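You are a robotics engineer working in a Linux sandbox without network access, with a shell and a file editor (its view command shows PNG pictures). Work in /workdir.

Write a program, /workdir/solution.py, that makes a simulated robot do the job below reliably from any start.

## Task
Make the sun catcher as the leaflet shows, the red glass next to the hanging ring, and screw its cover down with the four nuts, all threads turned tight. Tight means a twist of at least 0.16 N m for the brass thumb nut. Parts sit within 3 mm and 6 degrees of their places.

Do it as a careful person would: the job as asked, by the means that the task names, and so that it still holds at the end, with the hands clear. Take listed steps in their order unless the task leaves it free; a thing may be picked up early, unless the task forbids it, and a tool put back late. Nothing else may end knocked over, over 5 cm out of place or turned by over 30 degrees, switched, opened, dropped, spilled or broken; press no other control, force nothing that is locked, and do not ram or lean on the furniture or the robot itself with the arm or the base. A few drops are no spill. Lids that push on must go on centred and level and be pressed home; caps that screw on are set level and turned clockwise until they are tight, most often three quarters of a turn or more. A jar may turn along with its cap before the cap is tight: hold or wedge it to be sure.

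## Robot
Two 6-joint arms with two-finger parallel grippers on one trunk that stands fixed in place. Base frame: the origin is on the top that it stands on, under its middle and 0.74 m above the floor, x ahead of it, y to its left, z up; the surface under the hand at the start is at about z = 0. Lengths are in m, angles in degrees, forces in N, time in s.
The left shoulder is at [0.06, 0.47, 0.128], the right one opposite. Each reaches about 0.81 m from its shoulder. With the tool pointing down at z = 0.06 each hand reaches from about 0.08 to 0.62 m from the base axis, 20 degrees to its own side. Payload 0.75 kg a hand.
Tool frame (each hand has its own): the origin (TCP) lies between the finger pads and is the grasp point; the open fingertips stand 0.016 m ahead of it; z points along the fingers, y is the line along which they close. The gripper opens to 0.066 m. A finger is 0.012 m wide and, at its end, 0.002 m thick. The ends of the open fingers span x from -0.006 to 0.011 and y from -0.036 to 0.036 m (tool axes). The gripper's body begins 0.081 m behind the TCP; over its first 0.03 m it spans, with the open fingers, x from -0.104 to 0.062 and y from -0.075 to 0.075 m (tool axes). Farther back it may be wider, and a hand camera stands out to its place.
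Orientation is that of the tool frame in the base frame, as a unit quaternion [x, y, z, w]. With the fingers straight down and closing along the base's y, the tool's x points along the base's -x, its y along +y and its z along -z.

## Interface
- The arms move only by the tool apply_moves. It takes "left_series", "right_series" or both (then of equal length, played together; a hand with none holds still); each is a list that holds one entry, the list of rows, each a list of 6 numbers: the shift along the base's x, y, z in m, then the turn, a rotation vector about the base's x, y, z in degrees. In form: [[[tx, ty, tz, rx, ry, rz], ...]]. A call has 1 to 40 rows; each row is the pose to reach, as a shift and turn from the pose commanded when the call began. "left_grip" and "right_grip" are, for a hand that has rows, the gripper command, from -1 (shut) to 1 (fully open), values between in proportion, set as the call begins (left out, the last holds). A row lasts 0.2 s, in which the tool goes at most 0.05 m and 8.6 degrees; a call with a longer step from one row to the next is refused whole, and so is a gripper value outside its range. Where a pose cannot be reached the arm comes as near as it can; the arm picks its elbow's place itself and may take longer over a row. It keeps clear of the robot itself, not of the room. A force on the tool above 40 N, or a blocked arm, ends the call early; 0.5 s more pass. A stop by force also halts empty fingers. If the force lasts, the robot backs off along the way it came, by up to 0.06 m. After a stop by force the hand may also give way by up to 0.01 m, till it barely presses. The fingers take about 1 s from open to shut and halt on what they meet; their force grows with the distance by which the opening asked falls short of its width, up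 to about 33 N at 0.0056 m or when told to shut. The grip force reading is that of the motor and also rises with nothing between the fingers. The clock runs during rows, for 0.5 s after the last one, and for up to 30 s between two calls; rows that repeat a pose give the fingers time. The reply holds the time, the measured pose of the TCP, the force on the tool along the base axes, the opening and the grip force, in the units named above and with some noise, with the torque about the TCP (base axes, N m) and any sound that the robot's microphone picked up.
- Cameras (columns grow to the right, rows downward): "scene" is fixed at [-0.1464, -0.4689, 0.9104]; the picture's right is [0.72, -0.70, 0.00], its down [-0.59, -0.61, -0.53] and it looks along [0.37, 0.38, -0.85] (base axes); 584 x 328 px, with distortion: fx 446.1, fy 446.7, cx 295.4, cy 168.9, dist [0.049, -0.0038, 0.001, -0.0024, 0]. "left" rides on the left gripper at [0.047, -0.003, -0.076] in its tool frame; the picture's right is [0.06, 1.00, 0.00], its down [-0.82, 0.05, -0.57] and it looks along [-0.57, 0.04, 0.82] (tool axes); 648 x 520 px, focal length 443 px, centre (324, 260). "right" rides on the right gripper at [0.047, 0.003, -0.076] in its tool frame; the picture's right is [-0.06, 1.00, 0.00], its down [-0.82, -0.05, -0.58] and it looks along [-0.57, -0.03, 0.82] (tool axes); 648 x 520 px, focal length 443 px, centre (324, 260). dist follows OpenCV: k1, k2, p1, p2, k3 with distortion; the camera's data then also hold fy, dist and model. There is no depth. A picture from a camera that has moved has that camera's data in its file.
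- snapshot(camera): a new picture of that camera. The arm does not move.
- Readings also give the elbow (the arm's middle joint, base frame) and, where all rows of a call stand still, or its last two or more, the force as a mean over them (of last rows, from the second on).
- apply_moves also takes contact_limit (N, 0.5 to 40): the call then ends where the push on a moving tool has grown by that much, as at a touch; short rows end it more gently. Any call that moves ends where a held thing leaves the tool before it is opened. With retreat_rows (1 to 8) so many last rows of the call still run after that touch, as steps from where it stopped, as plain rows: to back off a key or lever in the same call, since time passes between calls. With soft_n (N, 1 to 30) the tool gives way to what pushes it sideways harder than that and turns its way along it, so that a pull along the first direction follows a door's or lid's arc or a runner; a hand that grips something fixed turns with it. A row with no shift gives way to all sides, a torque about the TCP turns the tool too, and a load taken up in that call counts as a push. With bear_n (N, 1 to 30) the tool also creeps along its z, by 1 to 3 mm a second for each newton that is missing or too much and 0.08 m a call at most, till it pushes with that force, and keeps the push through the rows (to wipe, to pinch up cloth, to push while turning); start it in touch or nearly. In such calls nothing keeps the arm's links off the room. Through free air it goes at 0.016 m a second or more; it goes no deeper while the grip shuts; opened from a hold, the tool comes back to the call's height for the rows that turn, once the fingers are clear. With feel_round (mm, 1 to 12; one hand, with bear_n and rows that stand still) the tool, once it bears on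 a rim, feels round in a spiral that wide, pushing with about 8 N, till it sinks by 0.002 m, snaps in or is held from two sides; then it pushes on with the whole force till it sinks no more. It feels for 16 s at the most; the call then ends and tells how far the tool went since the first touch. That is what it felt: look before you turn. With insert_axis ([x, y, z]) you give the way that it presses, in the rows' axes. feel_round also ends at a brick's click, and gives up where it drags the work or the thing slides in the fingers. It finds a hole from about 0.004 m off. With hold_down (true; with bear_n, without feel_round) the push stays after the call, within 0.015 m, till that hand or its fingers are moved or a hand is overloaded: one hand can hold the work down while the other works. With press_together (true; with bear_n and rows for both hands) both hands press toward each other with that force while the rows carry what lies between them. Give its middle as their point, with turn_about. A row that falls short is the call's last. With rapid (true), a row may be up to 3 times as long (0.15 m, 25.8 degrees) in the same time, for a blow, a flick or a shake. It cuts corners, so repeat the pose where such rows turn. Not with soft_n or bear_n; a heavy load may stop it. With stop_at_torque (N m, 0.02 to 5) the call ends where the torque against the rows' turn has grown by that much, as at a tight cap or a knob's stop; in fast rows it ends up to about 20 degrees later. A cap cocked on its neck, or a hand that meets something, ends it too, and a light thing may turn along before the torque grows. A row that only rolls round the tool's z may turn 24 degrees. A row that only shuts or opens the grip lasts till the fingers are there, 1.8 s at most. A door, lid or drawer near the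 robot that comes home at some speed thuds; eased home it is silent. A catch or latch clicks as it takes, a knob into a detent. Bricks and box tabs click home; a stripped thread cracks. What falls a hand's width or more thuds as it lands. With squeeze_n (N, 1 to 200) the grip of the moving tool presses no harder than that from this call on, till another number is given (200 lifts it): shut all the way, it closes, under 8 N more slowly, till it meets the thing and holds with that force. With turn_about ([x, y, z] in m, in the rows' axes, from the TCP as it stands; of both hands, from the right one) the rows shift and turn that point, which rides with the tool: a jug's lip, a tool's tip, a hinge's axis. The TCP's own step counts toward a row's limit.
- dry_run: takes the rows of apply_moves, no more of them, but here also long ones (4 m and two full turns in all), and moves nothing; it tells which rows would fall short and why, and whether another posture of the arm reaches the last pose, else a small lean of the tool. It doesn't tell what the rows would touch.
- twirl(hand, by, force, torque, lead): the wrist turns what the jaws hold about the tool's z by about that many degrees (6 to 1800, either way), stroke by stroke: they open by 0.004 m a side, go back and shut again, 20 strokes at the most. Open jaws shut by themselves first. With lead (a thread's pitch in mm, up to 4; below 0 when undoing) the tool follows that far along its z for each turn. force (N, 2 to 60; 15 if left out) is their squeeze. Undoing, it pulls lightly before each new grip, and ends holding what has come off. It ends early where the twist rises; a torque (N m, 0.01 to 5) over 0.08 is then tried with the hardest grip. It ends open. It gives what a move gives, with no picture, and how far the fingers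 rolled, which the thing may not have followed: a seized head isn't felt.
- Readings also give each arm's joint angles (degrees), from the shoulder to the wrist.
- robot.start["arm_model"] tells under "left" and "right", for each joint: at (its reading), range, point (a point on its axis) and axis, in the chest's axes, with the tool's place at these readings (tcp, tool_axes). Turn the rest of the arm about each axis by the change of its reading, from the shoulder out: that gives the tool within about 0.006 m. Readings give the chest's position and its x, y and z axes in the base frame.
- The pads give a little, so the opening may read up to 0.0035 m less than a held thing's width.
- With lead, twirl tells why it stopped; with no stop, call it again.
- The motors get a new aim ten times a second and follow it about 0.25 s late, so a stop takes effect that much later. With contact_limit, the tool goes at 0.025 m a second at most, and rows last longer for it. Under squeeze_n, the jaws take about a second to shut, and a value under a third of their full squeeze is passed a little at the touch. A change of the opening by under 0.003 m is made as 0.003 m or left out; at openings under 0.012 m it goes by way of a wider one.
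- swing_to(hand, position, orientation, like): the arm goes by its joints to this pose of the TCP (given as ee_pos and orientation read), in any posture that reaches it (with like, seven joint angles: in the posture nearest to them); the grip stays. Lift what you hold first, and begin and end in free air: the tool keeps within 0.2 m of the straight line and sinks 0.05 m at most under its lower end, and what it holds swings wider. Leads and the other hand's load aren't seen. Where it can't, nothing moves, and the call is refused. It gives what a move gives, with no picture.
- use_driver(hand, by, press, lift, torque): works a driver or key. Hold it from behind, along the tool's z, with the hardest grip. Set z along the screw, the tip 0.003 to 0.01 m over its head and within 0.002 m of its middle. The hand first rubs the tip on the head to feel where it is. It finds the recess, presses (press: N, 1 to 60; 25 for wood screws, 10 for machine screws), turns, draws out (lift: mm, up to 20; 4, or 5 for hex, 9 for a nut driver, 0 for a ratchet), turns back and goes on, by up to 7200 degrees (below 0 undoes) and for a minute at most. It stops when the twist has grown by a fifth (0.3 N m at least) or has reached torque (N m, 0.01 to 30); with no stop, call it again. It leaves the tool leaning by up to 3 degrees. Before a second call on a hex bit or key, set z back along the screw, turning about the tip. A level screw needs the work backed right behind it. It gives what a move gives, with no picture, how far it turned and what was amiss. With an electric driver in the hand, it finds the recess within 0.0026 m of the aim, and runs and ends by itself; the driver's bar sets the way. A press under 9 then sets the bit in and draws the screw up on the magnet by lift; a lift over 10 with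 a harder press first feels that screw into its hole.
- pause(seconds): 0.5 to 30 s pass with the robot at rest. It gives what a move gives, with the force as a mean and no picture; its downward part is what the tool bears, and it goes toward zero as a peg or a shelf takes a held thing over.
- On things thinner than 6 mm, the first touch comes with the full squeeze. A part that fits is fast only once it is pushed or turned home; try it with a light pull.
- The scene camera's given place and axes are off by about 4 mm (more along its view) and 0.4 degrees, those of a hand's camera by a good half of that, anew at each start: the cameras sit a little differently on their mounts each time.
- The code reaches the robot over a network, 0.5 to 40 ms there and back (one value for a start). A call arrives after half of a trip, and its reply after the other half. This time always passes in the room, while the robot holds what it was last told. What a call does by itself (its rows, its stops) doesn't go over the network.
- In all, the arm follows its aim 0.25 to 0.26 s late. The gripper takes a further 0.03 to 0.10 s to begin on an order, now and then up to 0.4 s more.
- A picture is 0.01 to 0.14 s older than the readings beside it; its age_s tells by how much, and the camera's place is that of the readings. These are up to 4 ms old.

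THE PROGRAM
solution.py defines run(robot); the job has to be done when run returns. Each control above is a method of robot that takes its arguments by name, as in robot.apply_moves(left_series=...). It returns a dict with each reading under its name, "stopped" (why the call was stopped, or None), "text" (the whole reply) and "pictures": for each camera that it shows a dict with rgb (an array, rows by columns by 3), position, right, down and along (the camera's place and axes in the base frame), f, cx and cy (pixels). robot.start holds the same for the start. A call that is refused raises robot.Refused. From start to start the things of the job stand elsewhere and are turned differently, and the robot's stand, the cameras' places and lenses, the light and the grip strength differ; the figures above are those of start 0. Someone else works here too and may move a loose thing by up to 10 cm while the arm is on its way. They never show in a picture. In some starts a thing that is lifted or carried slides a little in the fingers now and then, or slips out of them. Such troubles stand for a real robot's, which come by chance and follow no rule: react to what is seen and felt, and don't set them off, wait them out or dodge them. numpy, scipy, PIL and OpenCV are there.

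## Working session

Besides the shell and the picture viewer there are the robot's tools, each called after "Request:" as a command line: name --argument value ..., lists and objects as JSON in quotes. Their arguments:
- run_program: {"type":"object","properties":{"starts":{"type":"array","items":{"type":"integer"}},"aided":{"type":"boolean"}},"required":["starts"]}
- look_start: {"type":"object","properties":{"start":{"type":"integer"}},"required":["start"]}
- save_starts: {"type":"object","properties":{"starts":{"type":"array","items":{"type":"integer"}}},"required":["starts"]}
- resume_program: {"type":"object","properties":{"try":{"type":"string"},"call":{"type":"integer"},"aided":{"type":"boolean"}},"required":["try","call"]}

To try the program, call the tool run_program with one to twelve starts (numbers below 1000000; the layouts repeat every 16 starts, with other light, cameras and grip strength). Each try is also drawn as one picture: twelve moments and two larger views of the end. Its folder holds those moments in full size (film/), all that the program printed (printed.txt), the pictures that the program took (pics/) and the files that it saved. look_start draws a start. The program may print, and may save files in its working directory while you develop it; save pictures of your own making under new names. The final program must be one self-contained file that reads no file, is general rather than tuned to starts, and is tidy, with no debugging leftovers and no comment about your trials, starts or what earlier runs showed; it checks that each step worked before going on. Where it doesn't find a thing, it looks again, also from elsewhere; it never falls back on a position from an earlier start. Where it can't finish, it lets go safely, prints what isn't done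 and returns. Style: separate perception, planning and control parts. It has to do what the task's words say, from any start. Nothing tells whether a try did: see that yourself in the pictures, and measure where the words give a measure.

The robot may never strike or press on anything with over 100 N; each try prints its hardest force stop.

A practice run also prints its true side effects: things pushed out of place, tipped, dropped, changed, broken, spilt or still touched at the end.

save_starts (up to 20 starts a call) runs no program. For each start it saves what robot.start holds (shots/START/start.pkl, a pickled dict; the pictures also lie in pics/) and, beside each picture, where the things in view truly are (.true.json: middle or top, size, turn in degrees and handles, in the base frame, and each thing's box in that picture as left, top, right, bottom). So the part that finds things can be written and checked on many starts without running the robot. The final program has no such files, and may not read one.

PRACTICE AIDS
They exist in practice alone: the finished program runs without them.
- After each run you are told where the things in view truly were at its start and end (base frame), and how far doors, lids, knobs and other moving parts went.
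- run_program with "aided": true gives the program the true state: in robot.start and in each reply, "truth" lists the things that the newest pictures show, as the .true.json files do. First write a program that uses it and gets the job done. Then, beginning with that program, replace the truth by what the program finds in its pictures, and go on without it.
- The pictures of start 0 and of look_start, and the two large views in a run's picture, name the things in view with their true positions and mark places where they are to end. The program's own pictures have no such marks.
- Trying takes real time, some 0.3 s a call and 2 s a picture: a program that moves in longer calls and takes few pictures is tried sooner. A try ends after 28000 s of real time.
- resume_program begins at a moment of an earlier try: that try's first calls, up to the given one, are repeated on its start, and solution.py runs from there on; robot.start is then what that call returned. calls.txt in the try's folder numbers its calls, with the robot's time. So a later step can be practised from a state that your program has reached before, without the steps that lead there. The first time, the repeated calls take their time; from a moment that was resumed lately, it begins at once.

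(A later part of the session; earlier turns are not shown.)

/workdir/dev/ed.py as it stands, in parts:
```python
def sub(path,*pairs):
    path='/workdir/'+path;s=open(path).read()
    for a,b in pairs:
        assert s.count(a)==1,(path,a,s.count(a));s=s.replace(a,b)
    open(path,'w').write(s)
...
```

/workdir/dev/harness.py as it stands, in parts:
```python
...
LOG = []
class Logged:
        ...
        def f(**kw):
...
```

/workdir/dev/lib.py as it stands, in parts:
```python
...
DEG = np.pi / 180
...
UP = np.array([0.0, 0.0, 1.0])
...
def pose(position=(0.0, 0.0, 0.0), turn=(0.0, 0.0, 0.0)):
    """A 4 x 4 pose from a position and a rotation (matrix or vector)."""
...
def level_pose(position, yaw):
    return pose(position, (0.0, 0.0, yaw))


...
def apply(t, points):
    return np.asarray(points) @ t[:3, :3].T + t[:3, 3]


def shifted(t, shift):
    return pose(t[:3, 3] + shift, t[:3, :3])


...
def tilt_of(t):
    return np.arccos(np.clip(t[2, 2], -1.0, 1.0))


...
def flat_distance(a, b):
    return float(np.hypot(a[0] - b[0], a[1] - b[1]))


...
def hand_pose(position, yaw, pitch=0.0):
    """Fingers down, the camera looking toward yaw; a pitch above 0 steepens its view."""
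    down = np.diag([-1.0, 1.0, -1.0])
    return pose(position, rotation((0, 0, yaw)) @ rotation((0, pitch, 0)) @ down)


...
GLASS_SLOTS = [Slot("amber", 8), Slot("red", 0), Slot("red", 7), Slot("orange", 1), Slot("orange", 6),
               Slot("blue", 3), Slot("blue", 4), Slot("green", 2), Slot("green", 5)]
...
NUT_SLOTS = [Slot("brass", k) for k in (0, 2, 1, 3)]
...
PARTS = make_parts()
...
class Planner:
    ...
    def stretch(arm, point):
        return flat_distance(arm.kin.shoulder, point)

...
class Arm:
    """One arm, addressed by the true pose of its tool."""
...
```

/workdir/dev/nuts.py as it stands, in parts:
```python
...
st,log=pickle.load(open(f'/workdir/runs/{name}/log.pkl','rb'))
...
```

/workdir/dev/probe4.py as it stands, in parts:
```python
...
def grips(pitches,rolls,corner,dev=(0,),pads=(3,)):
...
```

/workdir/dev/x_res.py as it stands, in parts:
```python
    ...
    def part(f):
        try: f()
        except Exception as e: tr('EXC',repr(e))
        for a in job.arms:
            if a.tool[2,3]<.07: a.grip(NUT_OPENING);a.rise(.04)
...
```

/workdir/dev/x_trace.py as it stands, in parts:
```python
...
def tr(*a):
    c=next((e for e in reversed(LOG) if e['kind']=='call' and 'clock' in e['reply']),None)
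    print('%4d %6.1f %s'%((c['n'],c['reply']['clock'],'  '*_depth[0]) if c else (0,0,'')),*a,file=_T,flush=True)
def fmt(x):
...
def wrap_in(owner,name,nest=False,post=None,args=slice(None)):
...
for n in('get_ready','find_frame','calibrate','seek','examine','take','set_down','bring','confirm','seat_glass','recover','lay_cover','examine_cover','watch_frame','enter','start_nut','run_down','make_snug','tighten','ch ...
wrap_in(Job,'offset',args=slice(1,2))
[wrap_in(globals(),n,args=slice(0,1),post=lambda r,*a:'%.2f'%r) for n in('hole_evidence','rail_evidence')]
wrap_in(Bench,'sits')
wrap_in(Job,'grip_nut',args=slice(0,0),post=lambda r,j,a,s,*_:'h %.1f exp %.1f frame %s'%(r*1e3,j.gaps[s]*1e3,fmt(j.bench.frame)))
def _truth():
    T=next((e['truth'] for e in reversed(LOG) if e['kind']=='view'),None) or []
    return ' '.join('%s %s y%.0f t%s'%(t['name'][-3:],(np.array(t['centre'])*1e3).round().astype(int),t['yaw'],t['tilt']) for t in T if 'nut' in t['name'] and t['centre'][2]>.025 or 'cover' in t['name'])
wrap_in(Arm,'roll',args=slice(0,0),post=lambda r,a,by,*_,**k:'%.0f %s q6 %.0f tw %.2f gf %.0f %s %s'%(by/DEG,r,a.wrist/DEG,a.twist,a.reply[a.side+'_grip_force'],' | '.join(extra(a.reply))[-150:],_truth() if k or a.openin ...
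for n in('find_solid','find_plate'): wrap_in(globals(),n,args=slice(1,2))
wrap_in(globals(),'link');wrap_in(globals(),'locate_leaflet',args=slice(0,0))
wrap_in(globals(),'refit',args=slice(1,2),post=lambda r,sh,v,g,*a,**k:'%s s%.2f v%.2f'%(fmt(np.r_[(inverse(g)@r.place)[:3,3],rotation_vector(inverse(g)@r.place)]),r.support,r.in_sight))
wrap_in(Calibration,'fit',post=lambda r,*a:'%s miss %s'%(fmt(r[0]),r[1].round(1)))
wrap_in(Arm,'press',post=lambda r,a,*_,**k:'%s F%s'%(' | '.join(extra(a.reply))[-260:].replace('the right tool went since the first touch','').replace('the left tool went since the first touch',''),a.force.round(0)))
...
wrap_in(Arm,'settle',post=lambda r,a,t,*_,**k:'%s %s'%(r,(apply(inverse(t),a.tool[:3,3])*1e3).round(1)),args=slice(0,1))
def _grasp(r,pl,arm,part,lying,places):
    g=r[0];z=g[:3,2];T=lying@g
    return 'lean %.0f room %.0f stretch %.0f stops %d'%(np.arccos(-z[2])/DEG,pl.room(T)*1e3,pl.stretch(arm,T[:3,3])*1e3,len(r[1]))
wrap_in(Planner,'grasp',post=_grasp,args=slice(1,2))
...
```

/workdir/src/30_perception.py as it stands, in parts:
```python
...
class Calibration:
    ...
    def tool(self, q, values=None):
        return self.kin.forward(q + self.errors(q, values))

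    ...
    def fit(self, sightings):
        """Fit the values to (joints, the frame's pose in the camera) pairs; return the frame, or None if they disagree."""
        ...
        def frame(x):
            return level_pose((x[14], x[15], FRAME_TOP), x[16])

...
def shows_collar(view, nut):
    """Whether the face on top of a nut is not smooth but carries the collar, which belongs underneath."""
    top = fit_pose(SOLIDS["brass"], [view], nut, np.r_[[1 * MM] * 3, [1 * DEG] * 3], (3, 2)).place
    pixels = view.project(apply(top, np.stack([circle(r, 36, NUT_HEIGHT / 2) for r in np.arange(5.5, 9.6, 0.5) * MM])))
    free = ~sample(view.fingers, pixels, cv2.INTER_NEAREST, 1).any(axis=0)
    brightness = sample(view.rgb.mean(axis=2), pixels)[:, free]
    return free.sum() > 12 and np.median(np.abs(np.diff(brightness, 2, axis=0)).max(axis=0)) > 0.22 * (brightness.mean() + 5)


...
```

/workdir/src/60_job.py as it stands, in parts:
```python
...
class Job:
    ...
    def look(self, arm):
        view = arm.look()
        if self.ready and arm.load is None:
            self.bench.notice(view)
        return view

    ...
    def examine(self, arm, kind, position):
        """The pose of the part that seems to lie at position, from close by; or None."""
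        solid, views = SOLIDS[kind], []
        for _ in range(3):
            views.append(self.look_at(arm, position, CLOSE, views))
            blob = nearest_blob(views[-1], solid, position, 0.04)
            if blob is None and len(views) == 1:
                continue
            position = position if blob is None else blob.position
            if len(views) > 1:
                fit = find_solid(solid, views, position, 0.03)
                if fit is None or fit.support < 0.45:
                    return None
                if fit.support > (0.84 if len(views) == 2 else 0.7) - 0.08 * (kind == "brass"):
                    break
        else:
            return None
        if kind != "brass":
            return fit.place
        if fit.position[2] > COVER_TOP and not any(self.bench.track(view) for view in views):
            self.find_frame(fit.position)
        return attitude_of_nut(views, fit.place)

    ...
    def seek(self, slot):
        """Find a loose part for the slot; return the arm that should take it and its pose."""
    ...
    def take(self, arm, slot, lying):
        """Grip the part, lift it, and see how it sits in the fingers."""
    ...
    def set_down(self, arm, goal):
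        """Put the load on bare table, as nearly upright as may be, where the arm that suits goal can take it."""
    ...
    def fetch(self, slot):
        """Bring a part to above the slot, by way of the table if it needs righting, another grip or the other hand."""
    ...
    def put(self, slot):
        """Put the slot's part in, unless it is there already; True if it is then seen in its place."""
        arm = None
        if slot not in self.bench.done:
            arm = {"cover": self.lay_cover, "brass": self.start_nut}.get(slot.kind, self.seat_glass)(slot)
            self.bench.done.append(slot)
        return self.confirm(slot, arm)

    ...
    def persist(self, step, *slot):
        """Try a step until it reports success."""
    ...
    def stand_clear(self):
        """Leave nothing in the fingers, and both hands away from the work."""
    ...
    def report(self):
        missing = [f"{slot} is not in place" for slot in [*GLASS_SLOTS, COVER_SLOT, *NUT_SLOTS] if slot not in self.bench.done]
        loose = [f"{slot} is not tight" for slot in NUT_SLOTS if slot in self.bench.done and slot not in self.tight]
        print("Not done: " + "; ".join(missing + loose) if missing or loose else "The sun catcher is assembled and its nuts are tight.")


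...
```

```bash
cd /workdir && sed -n 331,602p src/60_job.py; cat dev/harness.py
```

```text
        for _ in range(3):
            self.line_up(arm, watcher, place, rim + 3 * MM)
            self.hover(arm, place, rim - 5 * MM, step=0.004, free=False)
            if self.offset(arm, place)[2] > rim - 2.5 * MM:
                arm.press(bear_n=6, feel_round=4, insert_axis=[0, 0, -1])
            if self.offset(arm, place)[2] < rim - 2.5 * MM:
                return
            arm.rise(22 * MM)
        raise Trouble("it does not go in")

    def confirm(self, slot, arm=None):
        """Whether the slot's part is seen in its place, if need be from other sides. arm is one that is there."""
        views, noes = [], 0
        while noes < 3 and len(views) < 5:
            position = self.bench.position(slot)
            if views or arm is None:
                arm = arm or self.planner.arm_for(position)
                views.append(self.look_at(arm, position, NEAR if slot == COVER_SLOT else CLOSE, views))
            else:
                views.append(arm.look())
            if self.bench.track(views[-1]):
                verdict = self.bench.sits(views[-1], slot)
                if verdict:
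                    return True
                noes += verdict is not None
            elif len(views) == 2:
                self.find_frame(self.bench.frame[:3, 3])
        self.bench.done.remove(slot)
        self.last_seen = self.bench.position(slot)
        self.bench.add_lead(Lead(slot.kind, self.last_seen, 0.0))
        return False

    def fetch(self, slot):
        """Bring a part to above the slot, by way of the table if it needs righting, another grip or the other hand."""
        for _ in range(6):
            arm, lying = self.seek(slot)
            self.take(arm, slot, lying)
            place = self.bring(arm, slot, arm)
            if place is not None:
                return arm, place
            self.set_down(arm, self.bench.position(slot))
        raise Trouble("neither hand reaches its place")

    def seat_glass(self, slot):
        arm, place = self.fetch(slot)
        self.enter(arm, arm, place, FRAME_TOP - POCKET_FLOOR)
        arm.sink(self.offset(arm, place)[2])
        arm.let_go()
        return arm

    def watch_frame(self, watcher):
        """Point a camera at the frame from beside it."""
        for _ in range(2):
            if self.bench.track(self.look_at(watcher, self.bench.frame[:3, 3], ASIDE)):
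                return
            self.find_frame(self.bench.frame[:3, 3])
        raise Trouble("the frame does not stay in sight")

    def lay_cover(self, slot):
        """The cover hides the frame from the hand that holds it, so the other hand watches."""
        arm, lying = self.seek(slot)
        watcher = next(other for other in self.arms if other is not arm)
        self.watch_frame(watcher)
        self.take(arm, slot, lying)
        place = self.bring(arm, slot, watcher)
        if place is None:
            raise Trouble("the hand does not reach the frame with it")
        self.enter(arm, watcher, place, STUD_TOP - POCKET_FLOOR - GLASS_HEIGHT)
        arm.sink(self.offset(arm, place)[2] - 3 * MM)
        arm.let_go(12 * MM)
        return arm

    def start_nut(self, slot):
        """Slide a nut down its stud and give it the first turn."""
        arm, place = self.fetch(slot)
        self.enter(arm, arm, place, NUT_HEIGHT)
        arm.sink(self.offset(arm, place)[2] - THREAD_LENGTH + 1 * MM)
        start = arm.wrist
        arm.roll(self.planner.spare_roll(arm), 8 * DEG, 1.5 * MM, stop_at_torque=SNUG)
        self.gaps[slot] = THREAD_LENGTH - (arm.wrist - start) / TURN * THREAD_PITCH
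        arm.let_go(NUT_SPARE, 35 * MM)
        return arm

    def put(self, slot):
        """Put the slot's part in, unless it is there already; True if it is then seen in its place."""
        arm = None
        if slot not in self.bench.done:
            arm = {"cover": self.lay_cover, "brass": self.start_nut}.get(slot.kind, self.seat_glass)(slot)
            self.bench.done.append(slot)
        return self.confirm(slot, arm)

    def check_glass(self):
        """Look all the glass over once more before it is covered."""
        arm = self.planner.arm_for(self.bench.frame[:3, 3])
        doubtful, views = list(GLASS_SLOTS), []
        while doubtful and len(views) < 2:
            views.append(self.look_at(arm, self.bench.frame[:3, 3], NEAR, views))
            if self.bench.track(views[-1]):
                doubtful = [slot for slot in doubtful if not self.bench.sits(views[-1], slot)]
        for slot in doubtful:
            self.persist(self.put, slot)
        return True

    # ---- turning the nuts

    def go_to_nut(self, slot, span):
        """Bring a hand above the nut; return the arm and the wrist angles between which it can turn there."""
        seat = self.bench.position(slot)
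        arm = min(self.arms, key=lambda arm: flat_distance(arm.tool[:3, 3], seat))
        there = flat_distance(arm.tool[:3, 3], seat) < 0.015
        if not there:
            arm = self.planner.arm_for(seat)
            self.give_way_to(arm)
        (low, high), route = self.planner.sweep(arm, seat, span)
        if not (there and low - 10 * DEG < arm.wrist < high + 10 * DEG):
            arm.follow(route, opening=2 * NUT_RADIUS + NUT_SPARE)
        return arm, low, high

    def sight_nut(self, arm, slot):
        view = arm.look()
        self.bench.track(view)
        nut = self.bench.nut_on_stud(view, slot)
        if nut is None:
            self.find_frame(self.bench.frame[:3, 3])
            self.persist(self.put, slot)
            raise Trouble("the nut was not where it was expected")
        return nut

    def grip_nut(self, arm, slot, pad):
        """Come down round the nut and grip it, with it at pad along the tool's x; return its gap as seen."""
        nut = self.sight_nut(arm, slot)
        seat = self.bench.position(slot)
        target = self.planner.astride(np.r_[nut[:2], seat[2]], arm.tool) @ pose((-pad, 0, 0))
        if flat_distance(arm.tool[:3, 3], target[:3, 3]) > 6 * MM:
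            arm.settle(shifted(target, 0.02 * UP), np.array([2.0, 2.0, 3.0]) * MM, step=0.01)
        arm.settle(target, np.array([0.8, 0.8, 1.3]) * MM, tries=3, step=0.006)
        arm.grip(0.0)
        if abs(arm.opening - 2 * NUT_RADIUS) > 4 * MM:
            arm.grip(2 * NUT_RADIUS + NUT_SPARE)
            raise Trouble("the fingers did not close on the nut")
        return nut[2] - seat[2]

    def stroke(self, arm, slot, start, by):
        """Turn the nut from this wrist angle on; return its gap as seen before, and whether it came to bear."""
        arm.wind(start)
        gap = self.grip_nut(arm, slot, 1 * MM)
        start = arm.wrist
        bears = arm.roll(by, 10 * DEG, by / TURN * THREAD_PITCH, stop_at_torque=SNUG)
        self.gaps[slot] -= (arm.wrist - start) / TURN * THREAD_PITCH
        arm.let_go(NUT_SPARE, 28 * MM)
        return gap, bears

    def run_down(self, slot):
        """Spin the nut down to just above the cover, which one nut alone would lever up."""
        arm, low, high = self.go_to_nut(slot, TURN)
        lags, stops = [0.0], 0
        for _ in range(int(10 * TURN / (high - low))):
            expected = self.gaps[slot]
            rest = (expected - LOOSE_GAP) / THREAD_PITCH * TURN
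            if rest < 45 * DEG:
                return True
            gap, bears = self.stroke(arm, slot, low, min(rest, high - low))
            stops = stops + 1 if bears else 0
            if stops > 1 and gap < 1.5 * MM:
                return True
            lags.append(gap - expected)
            if min(lags[-2:]) > 2 * MM:
                self.gaps[slot] += min(lags[-2:])
                lags.append(0.0)
        raise Trouble("the nut does not go down its thread")

    def tighten(self, slot):
        """Turn the nut with the hardest grip until the twist shows that it is tight."""
        self.tight.pop(slot, None)
        arm, low, high = self.go_to_nut(slot, 195 * DEG)
        twists = []
        while len(twists) < 50:
            arm.wind(low)
            arm.feel_friction()
            self.grip_nut(arm, slot, PAD_MIDDLE)
            for twist in arm.twists(high):
                twists.append(twist)
                if shows_tight(twists):
                    self.tight[slot] = np.argmax(np.greater(twists, TIGHT)) * arm.TWIST_STEP
                    break
            arm.let_go(NUT_SPARE, 28 * MM)
            if slot in self.tight:
                return True
        raise Trouble(f"the twist stays under {max(twists):.2f} N m")

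    def tighten_all(self):
        """Go over the nuts crosswise, and again until none has been eased by tightening the others."""
        for rounds in range(1, 6):
            for slot in NUT_SLOTS:
                self.persist(self.tighten, slot)
            if rounds >= 3 and max(self.tight.values()) < 50 * DEG:
                break

    # ---- keeping at it

    def recover(self):
        """After trouble: bring the fingers clear, put down what they hold and look for what they lost."""
        for arm in self.arms:
            lost = arm.load is not None and not arm.holds
            if lost:
                self.last_seen = (arm.tool @ arm.load.held)[:3, 3] * [1, 1, 0]
                self.bench.add_lead(Lead(arm.load.part.kind, self.last_seen + 0.012 * UP, 0.7))
                arm.load = None
            if arm.load is None and arm.squeeze > 10:
                arm.grip(arm.opening + 8 * MM)
            if self.planner.raised(arm.tool, arm.load)[2, 3] > arm.tool[2, 3] + 0.01:
                arm.rise(0.045)
            if lost:
                self.look_at(arm, self.last_seen, NEAR + WIDE)
        for arm in self.arms:
            if arm.load:
                self.set_down(arm, self.bench.frame[:3, 3])

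    def persist(self, step, *slot):
        """Try a step until it reports success."""
        name = step.__name__.replace("_", " ") + "".join(f" {each}" for each in slot)
        self.last_seen, self.failed_grips = None, []
        for _ in range(self.TRIES):
            try:
                if any(arm.load for arm in self.arms):
                    self.recover()
                if step(*slot):
                    return
                print(f"{name}: it is not seen in its place")
            except Trouble as trouble:
                print(f"{name}: {trouble}")
                with contextlib.suppress(Trouble):
                    self.recover()
        raise GivingUp(name)

    def carry_out(self):
        self.persist(self.get_ready)
        for slot in GLASS_SLOTS:
            self.persist(self.put, slot)
        self.persist(self.check_glass)
        self.persist(self.put, COVER_SLOT)
        for slot in NUT_SLOTS:
            self.persist(self.put, slot)
            self.persist(self.run_down, slot)
        self.tighten_all()

    def stand_clear(self):
        """Leave nothing in the fingers, and both hands away from the work."""
        with contextlib.suppress(Trouble):
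            self.recover()
        for arm in self.arms:
            with contextlib.suppress(Trouble):
                if arm.load:
                    arm.press(rows=30, bear_n=2, insert_axis=[0, 0, -1])
                    arm.let_go()
                self.park(arm)

    def report(self):
        missing = [f"{slot} is not in place" for slot in [*GLASS_SLOTS, COVER_SLOT, *NUT_SLOTS] if slot not in self.bench.done]
        loose = [f"{slot} is not tight" for slot in NUT_SLOTS if slot in self.bench.done and slot not in self.tight]
        print("Not done: " + "; ".join(missing + loose) if missing or loose else "The sun catcher is assembled and its nuts are tight.")


def run(robot):
    job = Job(robot)
    try:
        job.carry_out()
    except GivingUp as step:
        print(f"Giving up at this step: {step}")
    finally:
        job.stand_clear()
        job.report()


# ---------------- dev harness
import pickle as _pk, time as _tm, os as _os, traceback as _tb
np.set_printoptions(linewidth=200, suppress=True, precision=2)
LOG = []
class Logged:
    def __init__(s, robot):
        s._r = robot; s.start = robot.start; s.Refused = robot.Refused; s.n = 0; s.npic = 0
    def __getattr__(s, name):
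        def f(**kw):
            o = getattr(s._r, name)(**kw)
            s.n += 1
            c = {k: v for k, v in o.items() if k != 'pictures'}
            c['pictures'] = {k: {a: b for a, b in p.items() if a != 'rgb'} for k, p in o.get('pictures', {}).items()}
            for k in c['pictures']:
                fs = sorted((x for x in _os.listdir('pics') if x.endswith(k + '.png')), key=lambda x: int(x.split('_')[0]))
                c['pictures'][k]['file'] = fs[-1] if fs else None
                o['pictures'][k]['file'] = c['pictures'][k]['file']
            LOG.append(dict(kind='call', name=name, args=kw, reply=c, n=s.n))
            return o
        return f
def note(kind, **kw): LOG.append(dict(kind=kind, **kw))
def extra(o): return [l for l in o['text'].split('\n') if not l.startswith(('left_', 'right_', 'chest', 'clock')) and 'joints allow' not in l]
_look = Arm.look
def _look2(self):
    v = _look(self)
    v.file = LOG[-1]['reply']['pictures'][self.side]['file']
    note('view', side=self.side, picture=LOG[-1]['reply']['pictures'][self.side], q=self.q.copy(), opening=self.opening, values=self.model.values.copy(), truth=LOG[-1]['reply'].get('truth'), tag=getattr(self, 'tag', ''))
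    return v
Arm.look = _look2
_learn = Slack.learn
def _learn2(self, levers, directions, rest):
    note('slack', id=id(self), levers=levers, directions=directions, rest=rest, expected=self.expected(levers, directions)); _learn(self, levers, directions, rest)
Slack.learn = _learn2
_plain_run = globals().get('run')
def run(robot):
    r = Logged(robot)
    try:
        (globals().get('experiment') or _plain_run)(r)
    except Exception:
        _tb.print_exc()
    finally:
        _pk.dump((r.start, LOG), open('log.pkl', 'wb'))
```

```bash
cd /workdir && cat dev/ed.py && python - <<'E'
import sys; sys.path.insert(0,'dev')
from ed import *
sub('src/30_perception.py', "> 0.22 * (brightness.mean() + 5)", "> 0.33 * (brightness.mean() + 5)")
sub('src/60_job.py', """                if fit.support > (0.84 if len(views) == 2 else 0.7) - 0.08 * (kind == "brass"):
                    break""", """                allowance = -0.04 if tilt_of(fit.place) > 45 * DEG else 0.08 * (kind == "brass")
                if fit.support + allowance > (0.84 if len(views) == 2 else 0.7):
                    break""")
sub('dev/x_trace.py', "lambda r,*a:'%s miss %s'%(fmt(r[0]),r[1].round(1))", "lambda r,*a:fmt(r)")
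sub('dev/x_trace.py', """def _grasp(r,pl,arm,part,lying,places):
    g=r[0];z=g[:3,2];T=lying@g
    return 'lean %.0f room""", """def _grasp(r,pl,arm,part,lying,places,failed):
    g=r[0].tool;z=g[:3,2];T=lying@g
    return 'w %.0f pitch %.0f '%(r[0].width*1e3,np.arccos(-T[2,2])/DEG*np.sign(T[2,0]))+'lean %.0f room""")
sub('dev/x_trace.py', "wrap_in(Job,'offset',args=slice(1,2))", """wrap_in(Job,'offset',args=slice(1,2))
wrap_in(globals(),'attitude_of_nut',args=slice(0,0))
wrap_in(Planner,'resting_attitude',args=slice(0,0))
_st=shows_tight
def shows_tight(t):
    r=_st(t)
    if r or len(t)%13==0: tr('twists',' '.join('%.2f'%x for x in t),r,_truth())
    return r""")
sub('dev/x_trace.py', "wrap_in(Arm,'roll',args=slice(0,0),post=", "_roll0=Arm.roll\nwrap_in(Arm,'roll',args=slice(0,0),post=")
sub('dev/x_trace.py', "for n in('find_solid','find_plate')", "_roll1=Arm.roll\nArm.roll=lambda s,by,*a,**k:(_roll0 if by==s.TWIST_STEP else _roll1)(s,by,*a,**k)\nfor n in('find_solid','find_plate')")
E
ls runs | tail -30; sed -n 1,60p runs/021_start6/trace.txt
```

```text
def sub(path,*pairs):
    path='/workdir/'+path;s=open(path).read()
    for a,b in pairs:
        assert s.count(a)==1,(path,a,s.count(a));s=s.replace(a,b)
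    open(path,'w').write(s)
def between(path,a,b=None):
    s=open('/workdir/'+path).read();i=s.index(a);return s[i:s.index(b,i)] if b else s[i:]
009_start2
009_start4
009_start5
010_start1
010_start3
011_start1
011_start3
012_start1
012_start3
013_start3
014_start3
015_start3
016_start3
017_start3
018_start3
019_start3
020_start3
021_start10
021_start11
021_start12
021_start13
021_start14
021_start15
021_start16
021_start18
021_start6
021_start7
021_start8
021_start9
022_start1
   0    0.0  get_ready 
   6    8.0    find_frame (300 0 0)
   8   11.4      find_plate #010 -> fit([334 -33 16 y7 t4] s0.99 v0.86 n579) 
  11   13.5      find_plate #014 -> fit([329 -34 13 y7 t4] s0.98 v0.71 n682) 
  14   16.8      find_plate #017 -> fit([332 -36 11 y7 t4] s0.99 v0.72 n679) 
  14   16.8    calibrate R
  17   20.2      find_plate #021 -> fit([332 -35 14 y7 t4] s0.99 v0.94 n556) 
  20   22.5      find_plate #024 -> fit([312 -28 15 y9 t4] s0.99 v0.91 n478) 
  23   26.2      find_plate #028 -> fit([330 -34 12 y8 t4] s0.97 v0.59 n728) 
  26   29.7      find_plate #031 -> fit([325 -33 12 y8 t4] s0.98 v0.49 n706) 
  29   31.6      find_plate #035 -> fit([329 -33 13 y7 t4] s0.98 v0.79 n719) 
  32   35.1      find_plate #038 -> fit([324 -29 13 y8 t4] s0.97 v0.52 n696) 
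  35   38.4      find_plate #042 -> fit([329 -28 12 y7 t4] s0.98 v0.69 n750) 
  35   38.4      fit  -> [309 -23 12 y6 t0] miss [1.5 1.6 1.1 0.6 0.5 1.7 1.2] 
  35   38.4    = [309 -23 12 y6 t0] #021 #024 #028 #031 #035 #038 #042 
  35   38.4    calibrate L
  40   47.1      find_plate #048 -> fit([324 -46 14 y8 t2] s0.99 v0.93 n552) 
  43   49.4      find_plate #052 -> fit([328 -39 21 y9 t3] s0.99 v0.96 n511) 
  46   53.0      find_plate #055 -> fit([318 -44 10 y8 t2] s0.98 v0.64 n751) 
  49   56.5      find_plate #059 -> fit([319 -44 10 y8 t2] s0.98 v0.47 n678) 
  52   60.2      find_plate #062 -> fit([320 -43 10 y8 t2] s0.98 v0.50 n677) 
  55   63.5      find_plate #066 -> fit([317 -43 11 y9 t3] s0.99 v0.68 n750) 
  55   63.5      fit  -> [317 -31 12 y6 t0] miss [0.8 0.8 1.  0.9 1.1 1.1] 
  55   63.5    = [317 -31 12 y6 t0] #048 #052 #055 #059 #062 #066 
  55   63.5    link [309 -23 12 y6 t0] [317 -31 12 y6 t0] -> [319 -29 12 y5 t0] 
  55   63.5    locate_leaflet  -> [540 -30 0 y0 t0] 
  81   88.6    locate_leaflet  -> [535 -30 0 y0 t0] 
  81   88.6  = True 
  81   88.6  DONE state 82 [319 -29 12 y5 t0]
  81   88.6  seat_glass amber8
  81   88.6    seek amber8
  81   88.6      examine R amber (336 -377 12)
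  87   96.6        find_solid #099 #103 -> fit([332 -366 17 y10 t0] s0.95 v1.00 n334) 
  87   96.6      = [332 -366 17 y10 t0] 
  87   96.6    = R [332 -366 17 y10 t0] 
  87   96.6    take R amber8 [332 -366 17 y10 t0]
  87   96.6      grasp R -> lean 0 room 85 stretch 292 stops 2 
  90   98.6      refit #106 -> <-0.1 -0.3 0.4|-0.3 0.2 -0.1> s0.96 v1.00 
  92   99.6      settle R -> True [-0.7 -0.9  0.3] 
  93  100.7      settle R -> True [-0.2 -0.  -0.7] 
  94  102.3      grip R 0.000 -> 41.0 
  95  103.9      refit #112 -> <-1.1 0.1 -0.1|0.7 0.6 0.2> s0.87 v0.84 
  95  103.9    bring R amber8 R
  98  108.2      refit #116 -> <0.2 -0.3 0.6|-0.6 -0.8 -0.1> s0.92 v0.84 
  98  108.2    = [0 0 0 y-23 t0] 
  98  108.2    enter R R [0 0 0 y-23 t0] 0.009
 100  109.9      refit #118 -> <-0.0 -0.0 0.0|-0.0 -0.0 -0.0> s0.93 v0.84 
 100  109.9      offset R -> <-0.2 -0.4 11.8|-0.4 -0.0 -0.1> 
 102  111.2      offset R -> <-0.4 -0.9 2.4|0.0 -0.0 -0.2> 
 102  111.2      offset R -> <-0.4 -0.9 2.4|0.0 -0.0 -0.2> 
 102  111.2    offset R -> <-0.4 -0.9 2.4|0.0 -0.0 -0.2> 
 104  113.2    grip R 0.049 -> 48.9 
 105  114.8  = R 
 105  114.8  confirm amber8 R
 105  114.8    sits #124 amber8 -> True 
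 105  114.8  = True 
 105  114.8  DONE amber8 state 106 [318 -30 12 y5 t0]
 105  114.8  seat_glass red0
 105  114.8    seek red0
 105  114.8      examine R red (55 -232 12)Traceback (most recent call last):
  File "<stdin>", line 3, in <module>
  File "/workdir/dev/ed.py", line 3, in sub
    for a,b in pairs:
        ^^^
ValueError: too many values to unpack (expected 2)
```

```bash
cd /workdir && cat dev/data.py dev/calls.py dev/nuts.py dev/moves.py; python - <<'E'
import pickle
s,L=pickle.load(open('/workdir/runs/021_start6/log.pkl','rb'))
for t in s['truth']: print(t)
E
```

```text
import sys;sys.path.insert(0,'/workdir/dev')
from lib import *
import pickle,time
np.set_printoptions(linewidth=200,suppress=True,precision=2)
U=np.array([1e3]*3+[1/DEG]*3)
class Run:
    def __init__(s,name):
        s.name=name;s.st,s.log=pickle.load(open(f'/workdir/runs/{name}/log.pkl','rb'))
        s.kin={a:Kinematics(s.st,a) for a in('left','right')}
        s.cal={a:Calibration(s.kin[a],s.st['pictures'][a],a) for a in s.kin}
        s.entries=[e for e in s.log if e['kind']=='view']
        s.truth={}
        for e in s.entries:
            for t in e['truth'] or []: s.truth[(t['name'],tuple(t['centre']))]=t
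    def view(s,e,logged=False):
        p=dict(e['picture']);p['rgb']=cv2.imread(f"/workdir/runs/{s.name}/pics/{p['file']}")[...,::-1]
        c=s.cal[e['side']]
        if logged:
            import copy;c=copy.copy(c);c.values=e['values'];c.fitted=bool(np.any(e['values']))
        v=View(p,c,e['q'],e['opening']);v.file=p['file'];v.entry=e;return v
    def views(s,side=None,tag=None,logged=False): return [s.view(e,logged) for e in s.entries if side in(None,e['side']) and tag in(None,e['tag'])]
    def byfile(s,n): return [s.view(e,True) for e in s.entries if int(e['picture']['file'].split('_')[0])==n][0]
    def things(s,word): return [t for k,t in s.truth.items() if word in k[0]]
def draw(view,items,sc=2,mask=True,crop=None):
    im=cv2.resize(view.rgb[...,::-1].astype(np.uint8),None,fx=sc,fy=sc,interpolation=cv2.INTER_CUBIC)
    P=lambda X:np.round(((view.project(X)+.5)*sc-.5)*16).clip(-1e6,1e6).astype(np.int32)
    for shape,place in items:
        E=shape.edges(apply(inverse(place),view.eye)) if hasattr(shape,'edges') else shape
        cv2.polylines(im,list(P(apply(place,E))),False,(255,255,0),1,cv2.LINE_AA,4)
    if mask:
        cs,_=cv2.findContours(view.fingers,cv2.RETR_LIST,cv2.CHAIN_APPROX_SIMPLE)
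        cv2.polylines(im,[(c*sc).astype(np.int32) for c in cs],True,(255,0,255),1)
    if crop is not None:
        (u,v),r=crop;im=cv2.getRectSubPix(im,(int(2*r*sc),int(2*r*sc)),(float(u*sc),float(v*sc)))
    cv2.putText(im,view.file[:-4],(4,14),0,.45,(255,0,255),1)
    return im
def montage(path,ims,cols):
    h=max(i.shape[0] for i in ims);w=max(i.shape[1] for i in ims);rows=-(-len(ims)//cols);c=np.zeros((rows*h,cols*w,3),np.uint8)
    for k,i in enumerate(ims): c[k//cols*h:k//cols*h+i.shape[0],k%cols*w:k%cols*w+i.shape[1]]=i
    cv2.imwrite(path,c)
SETS=['008_start3','009_start1','009_start2','009_start4','009_start5']
import sys;sys.path.insert(0,'/workdir/dev')
from data import *
r=Run(sys.argv[1]);a,b=int(sys.argv[2]),int(sys.argv[3])
for e in r.log:
    if e['kind']!='call' or not a<=e['n']<=b: continue
    k=e['args'];o=e['reply']
    side='left' if 'left_series' in k or k.get('hand')=='left' or k.get('camera')=='left' else 'right'
    rows=k.get(side+'_series',[[]])[0]
    opts={x:y for x,y in k.items() if 'series' not in x and x not in('hand','camera','like','position','orientation')}
    last=np.array(rows[-1])*[1e3,1e3,1e3,1,1,1] if rows else ''
    if e['name']=='dry_run': continue
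    print(e['n'],e['name'][:5],side[0],len(rows),last,opts,'t%.1f'%o.get('clock',0),'p',(np.array(o.get(side+'_ee_pos',[0]*3))*1e3).round(1),'q',np.array(o.get(side+'_joint angles',[0]*7))[[0,1,3,4,5,6]],'F',o.get(side+'_wrist_force'),'T',o.get(side+'_ft_torque'),'w',o.get(side+'_grip_width'),o.get('stopped') or '')
import sys;sys.path.insert(0,'/workdir/dev')
import pickle,numpy as np
name=sys.argv[1];a,b=int(sys.argv[2]),int(sys.argv[3])
st,log=pickle.load(open(f'/workdir/runs/{name}/log.pkl','rb'))
W=lambda x:(x+180)%360-180
def state(o,side):
    T=o.get('truth') or [];p=np.array(o[side+'_ee_pos'])
    N=[t for t in T if 'nut' in t['name']];C=[t for t in T if 'cover' in t['name']]
    if not N or not C: return None
    n=min(N,key=lambda t:np.linalg.norm(np.array(t['centre'])[:2]-p[:2]))
    return n,C[0]
line='';prev=None
for e in log:
    if e['kind']!='call' or not a<=e['n']<=b or e['name']!='apply_moves': continue
    k=e['args'];o=e['reply'];side='left' if 'left_series' in k else 'right'
    rows=np.array(k[side+'_series'][0]);g=k.get(side+'_grip')
    s=state(o,side)
    if g==-1:
        print(line);n,c=s or ({},{})
        line='%d %s %s gf%.0f w%.1f z%.0f fr%.2f|'%(e['n'],side[0],(np.array(n.get('centre',[0,0,0]))*1e3).round().astype(int),o[side+'_grip_force'],o[side+'_grip_width']*1e3,o[side+'_ee_pos'][2]*1e3,np.mean(fr[-3:]) if 'fr' in dir() else 0);prev=s
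    elif abs(rows[-1,5])>8 and np.abs(rows[-1,:2]).max()<1e-4:
        if o[side+'_grip_width']<.03:
            d=''
            if s and prev: d='(%.0f%s)'%(-W(s[0]['yaw']-prev[0]['yaw']-s[1]['yaw']+prev[1]['yaw']),' c%.0f'%-W(s[1]['yaw']-prev[1]['yaw']) if s[1]['yaw']!=prev[1]['yaw'] else '')
            line+=' %s%.2f%s%s'%('[%.0f]'%-rows[-1,5] if abs(rows[-1,5])>13 else '',o[side+'_ft_torque'][2],d,' STOP' if o['stopped'] else '');prev=s
        else: fr=(fr if 'fr' in dir() else [])+[o[side+'_ft_torque'][2]]
print(line)
import sys,pickle,numpy as np
# jumps of true things between calls, and sounds
for name in sys.argv[1:]:
    st,log=pickle.load(open(f'/workdir/runs/{name}/log.pkl','rb'));last={};out=[]
    for e in log:
        if e['kind']!='call': continue
        o=e['reply']
        for l in o['text'].split('\n'):
            if any(w in l.lower() for w in('sound','thud','crack','click','heard')): out.append('%d:%s'%(e['n'],l[:50]))
        for t in o.get('truth') or []:
            if not any(w in t['name'] for w in('frame','board','leaflet')) and ('glass' in t['name'] or 'nut' in t['name'] or 'cover' in t['name']): continue
            p=np.array(t['centre'])*1e3;k=t['name']
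            if k in last and np.linalg.norm(p-last[k][1])>7 and sum(x['name']==k for x in o['truth'])==1: out.append('%d-%d:%s%s'%(last[k][0],e['n'],k.split()[-1][:5]+k[0],(p-last[k][1]).round().astype(int)[:2]))
            last[k]=(e['n'],p)
    print(name,' '.join(out)[:700])
{'name': 'round pocket frame', 'centre': [0.332, -0.031, 0.02], 'size': [0.19, 0.211, 0.04], 'yaw': -85.0, 'tilt': 0, 'foot_top_z': [0.0, 0.04]}
{'name': 'amber glass sun', 'centre': [0.335, -0.37, 0.017], 'size': [0.042, 0.042, 0.018], 'yaw': -80.0, 'tilt': 0, 'foot_top_z': [0.008, 0.026]}
{'name': 'orange glass wedge', 'centre': [0.322, -0.178, 0.013], 'size': [0.035, 0.044, 0.018], 'yaw': -144.0, 'tilt': 19, 'foot_top_z': [-0.005, 0.03]}
{'name': 'red glass wedge', 'centre': [0.444, -0.392, 0.017], 'size': [0.035, 0.044, 0.018], 'yaw': 135.0, 'tilt': 0, 'foot_top_z': [0.008, 0.026]}
{'name': 'red glass wedge', 'centre': [0.063, -0.232, 0.009], 'size': [0.035, 0.044, 0.018], 'yaw': -143.0, 'tilt': 0, 'foot_top_z': [0.0, 0.018]}
{'name': 'orange glass wedge', 'centre': [0.419, -0.3, 0.017], 'size': [0.035, 0.044, 0.018], 'yaw': -2.0, 'tilt': 0, 'foot_top_z': [0.008, 0.026]}
{'name': 'green glass wedge', 'centre': [0.229, -0.21, 0.017], 'size': [0.035, 0.044, 0.018], 'yaw': -179.0, 'tilt': 0, 'foot_top_z': [0.008, 0.026]}
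{'name': 'blue glass wedge', 'centre': [0.335, -0.3, 0.017], 'size': [0.035, 0.044, 0.018], 'yaw': 168.0, 'tilt': 0, 'foot_top_z': [0.008, 0.026]}
{'name': 'blue glass wedge', 'centre': [0.276, -0.325, 0.017], 'size': [0.035, 0.044, 0.018], 'yaw': -169.0, 'tilt': 0, 'foot_top_z': [0.008, 0.026]}
{'name': 'green glass wedge', 'centre': [0.439, -0.212, 0.017], 'size': [0.035, 0.044, 0.018], 'yaw': 36.0, 'tilt': 0, 'foot_top_z': [0.008, 0.026]}
{'name': 'fretted cover', 'centre': [0.384, 0.241, 0.023], 'size': [0.19, 0.19, 0.006], 'yaw': -91.0, 'tilt': 0, 'foot_top_z': [0.02, 0.026]}
{'name': 'brass thumb nut', 'centre': [0.129, 0.152, 0.007], 'size': [0.023, 0.023, 0.013], 'yaw': 159.0, 'tilt': 0, 'foot_top_z': [0.0, 0.013]}
{'name': 'brass thumb nut', 'centre': [0.186, 0.153, 0.007], 'size': [0.023, 0.023, 0.013], 'yaw': 167.0, 'tilt': 0, 'foot_top_z': [0.0, 0.013]}
{'name': 'fretwork board', 'centre': [0.356, 0.241, 0.01], 'size': [0.21, 0.26, 0.02], 'yaw': -91.0, 'tilt': 0, 'foot_top_z': [0.0, 0.02]}
{'name': 'slab glass board', 'centre': [0.335, -0.3, 0.004], 'size': [0.21, 0.25, 0.008], 'yaw': -90.0, 'tilt': 0, 'foot_top_z': [0.0, 0.008]}
{'name': 'sun catcher leaflet', 'centre': [0.631, -0.024, 0.133], 'size': [0.42, 0.193, 0.265], 'yaw': -92.0, 'tilt': 0, 'foot_top_z': [0.0, 0.265]}
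```

```bash
cd /workdir && python - <<'E'
import sys; sys.path.insert(0,'dev')
from ed import *
sub('src/30_perception.py', ("> 0.22 * (brightness.mean() + 5)", "> 0.33 * (brightness.mean() + 5)"))
sub('src/60_job.py', ("""                if fit.support > (0.84 if len(views) == 2 else 0.7) - 0.08 * (kind == "brass"):
                    break""", """                allowance = -0.04 if tilt_of(fit.place) > 45 * DEG else 0.08 * (kind == "brass")
                if fit.support + allowance > (0.84 if len(views) == 2 else 0.7):
                    break"""))
sub('dev/x_trace.py', ("lambda r,*a:'%s miss %s'%(fmt(r[0]),r[1].round(1))", "lambda r,*a:fmt(r)"),
 ("""def _grasp(r,pl,arm,part,lying,places):
    g=r[0];z=g[:3,2];T=lying@g
    return 'lean %.0f room""", """def _grasp(r,pl,arm,part,lying,places,failed):
    g=r[0].tool;z=g[:3,2];T=lying@g
    return 'w %.0f pitch %.0f '%(r[0].width*1e3,np.arccos(-T[2,2])/DEG*np.sign(T[2,0]))+'lean %.0f room"""),
 ("wrap_in(Job,'offset',args=slice(1,2))", """wrap_in(Job,'offset',args=slice(1,2))
wrap_in(globals(),'attitude_of_nut',args=slice(0,0))
wrap_in(Planner,'resting_attitude',args=slice(0,0))
_st=shows_tight
def shows_tight(t):
    r=_st(t)
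    if r or len(t)%13==0: tr('twists',' '.join('%.2f'%x for x in t),r,_truth())
    return r"""),
 ("wrap_in(Arm,'roll',args=slice(0,0),post=", "_roll0=Arm.roll\nwrap_in(Arm,'roll',args=slice(0,0),post="),
 ("for n in('find_solid','find_plate')", "_roll1=Arm.roll\nArm.roll=lambda s,by,*a,**k:(_roll0 if by==s.TWIST_STEP else _roll1)(s,by,*a,**k)\nfor n in('find_solid','find_plate')"))
E
cat > dev/x_drop.py <<'E'
# ---- experiment: near-base parts, parts that have fallen over, a frame that has moved
def truth_near(word,p):
    T=next((e['reply'].get('truth') for e in reversed(LOG) if e['kind']=='call' and e['reply'].get('truth')),[])
    T=[t for t in T if word in t['name']]
    if T:
        t=min(T,key=lambda t:flat_distance(t['centre'],p));return '%s %s yaw %s tilt %s'%(t['name'],(np.array(t['centre'])*1e3).round(),t['yaw'],t['tilt'])
def nearest_to_base(job,robot,words):
    T=[t for t in robot.start['truth'] if any(w in t['name'] for w in words)]
    t=min(T,key=lambda t:min(job.planner.stretch(a,np.array(t['centre'])) for a in job.arms));return t,np.array(t['centre'])
def experiment(robot):
    global attitude_of_nut
    job=Job(robot);job.persist(job.get_ready);print('cwd',_os.getcwd())
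    def attempt(name,f):
        f.__name__=name
        try: job.persist(f);print(name,'ok')
        except GivingUp: print(name,'GAVE UP')
    t,p=nearest_to_base(job,robot,['wedge']);slot=next(s for s in GLASS_SLOTS if s.kind in t['name'])
    def near_wedge():
        job.last_seen=p if job.last_seen is None else job.last_seen
        return job.put(slot)
    attempt('near_wedge',near_wedge)
    t,pn=nearest_to_base(job,robot,['nut']);where=[pn]
    def try_nut():
        job.last_seen=where[0] if job.last_seen is None else job.last_seen
        arm,place=job.fetch(NUT_SLOTS[0]);print('  nut held',truth_near('nut',arm.tool[:3,3]),fmt(arm.tool@arm.load.held))
        job.set_down(arm,job.bench.frame[:3,3]);where[0]=job.last_seen;return True
    attempt('near_nut',try_nut)
    plain=attitude_of_nut
    def invert():
        global attitude_of_nut
        attitude_of_nut=lambda v,n:plain(v,n)@pose(turn=(0,np.pi,0))
        try:
            for _ in range(4):
                job.last_seen=where[0];arm,lying=job.seek(NUT_SLOTS[0]);print('  seen (flipped)',fmt(lying),truth_near('nut',lying[:3,3]))
                if tilt_of(lying)<30*DEG: return True
                flip=pose(turn=(0,np.pi,0));part=PARTS['brass'];sh=part.shape;c=sh.corners
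                _rf=globals()['refit']
                def rf(shape,views,guess,*a,**k):
                    r=_rf(shape,views,guess@flip,*a,**k);r.place=r.place@flip;return r
                globals()['refit']=rf
                try: job.take(arm,NUT_SLOTS[0],lying)
                finally: globals()['refit']=_rf
                job.set_down(arm,job.bench.frame[:3,3]);where[0]=job.last_seen
        finally: attitude_of_nut=plain
    attempt('invert',invert)
    attempt('inverted_nut',try_nut)
    # topple a wedge and the sun
    for slot2 in (next(s for s in GLASS_SLOTS[3:] if s not in job.bench.done),GLASS_SLOTS[0]):
        def topple():
            arm,lying=job.seek(slot2);job.take(arm,slot2,lying);job.set_down(arm,job.bench.frame[:3,3])
            arm,lying=job.seek(slot2);part=PARTS[slot2.kind];g=list(part.grips);part.grips[:]=[x for x in g if x.cost>4]
            try: job.take(arm,slot2,lying)
            finally: part.grips[:]=g
            job.planner.resting_attitude=lambda load:max((shifted(a,-apply(a,load.part.shape.corners)[:,2].min()*UP) for a in (pose(turn=(hand_pose(UP,0.0,q*DEG)@load.held)[:3,:3]) for q in range(-36,31,2))),key=lambda a:-abs(tilt_of(a)-np.pi/2))
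            try: job.set_down(arm,job.bench.frame[:3,3])
            finally: del job.planner.resting_attitude
            where[0]=job.last_seen;arm.look();print('  toppled',truth_near(slot2.kind,where[0]));return True
        attempt('topple',topple)
        def put2():
            job.last_seen=where[0] if job.last_seen is None else job.last_seen
            return job.put(slot2)
        attempt('put_toppled',put2)
    job.bench.frame=level_pose((0.06,-0.05,0),0)@job.bench.frame@level_pose((0,0,0),0.3)
    slot3=next(s for s in GLASS_SLOTS[5:] if s not in job.bench.done)
    attempt('moved_frame',lambda:job.put(slot3))
    job.stand_clear();job.report()
E
python dev/build.py dev/x_trace.py dev/x_drop.py && python -c "import solution" ; rm -f trace.txt
```

```text
(no output)
```

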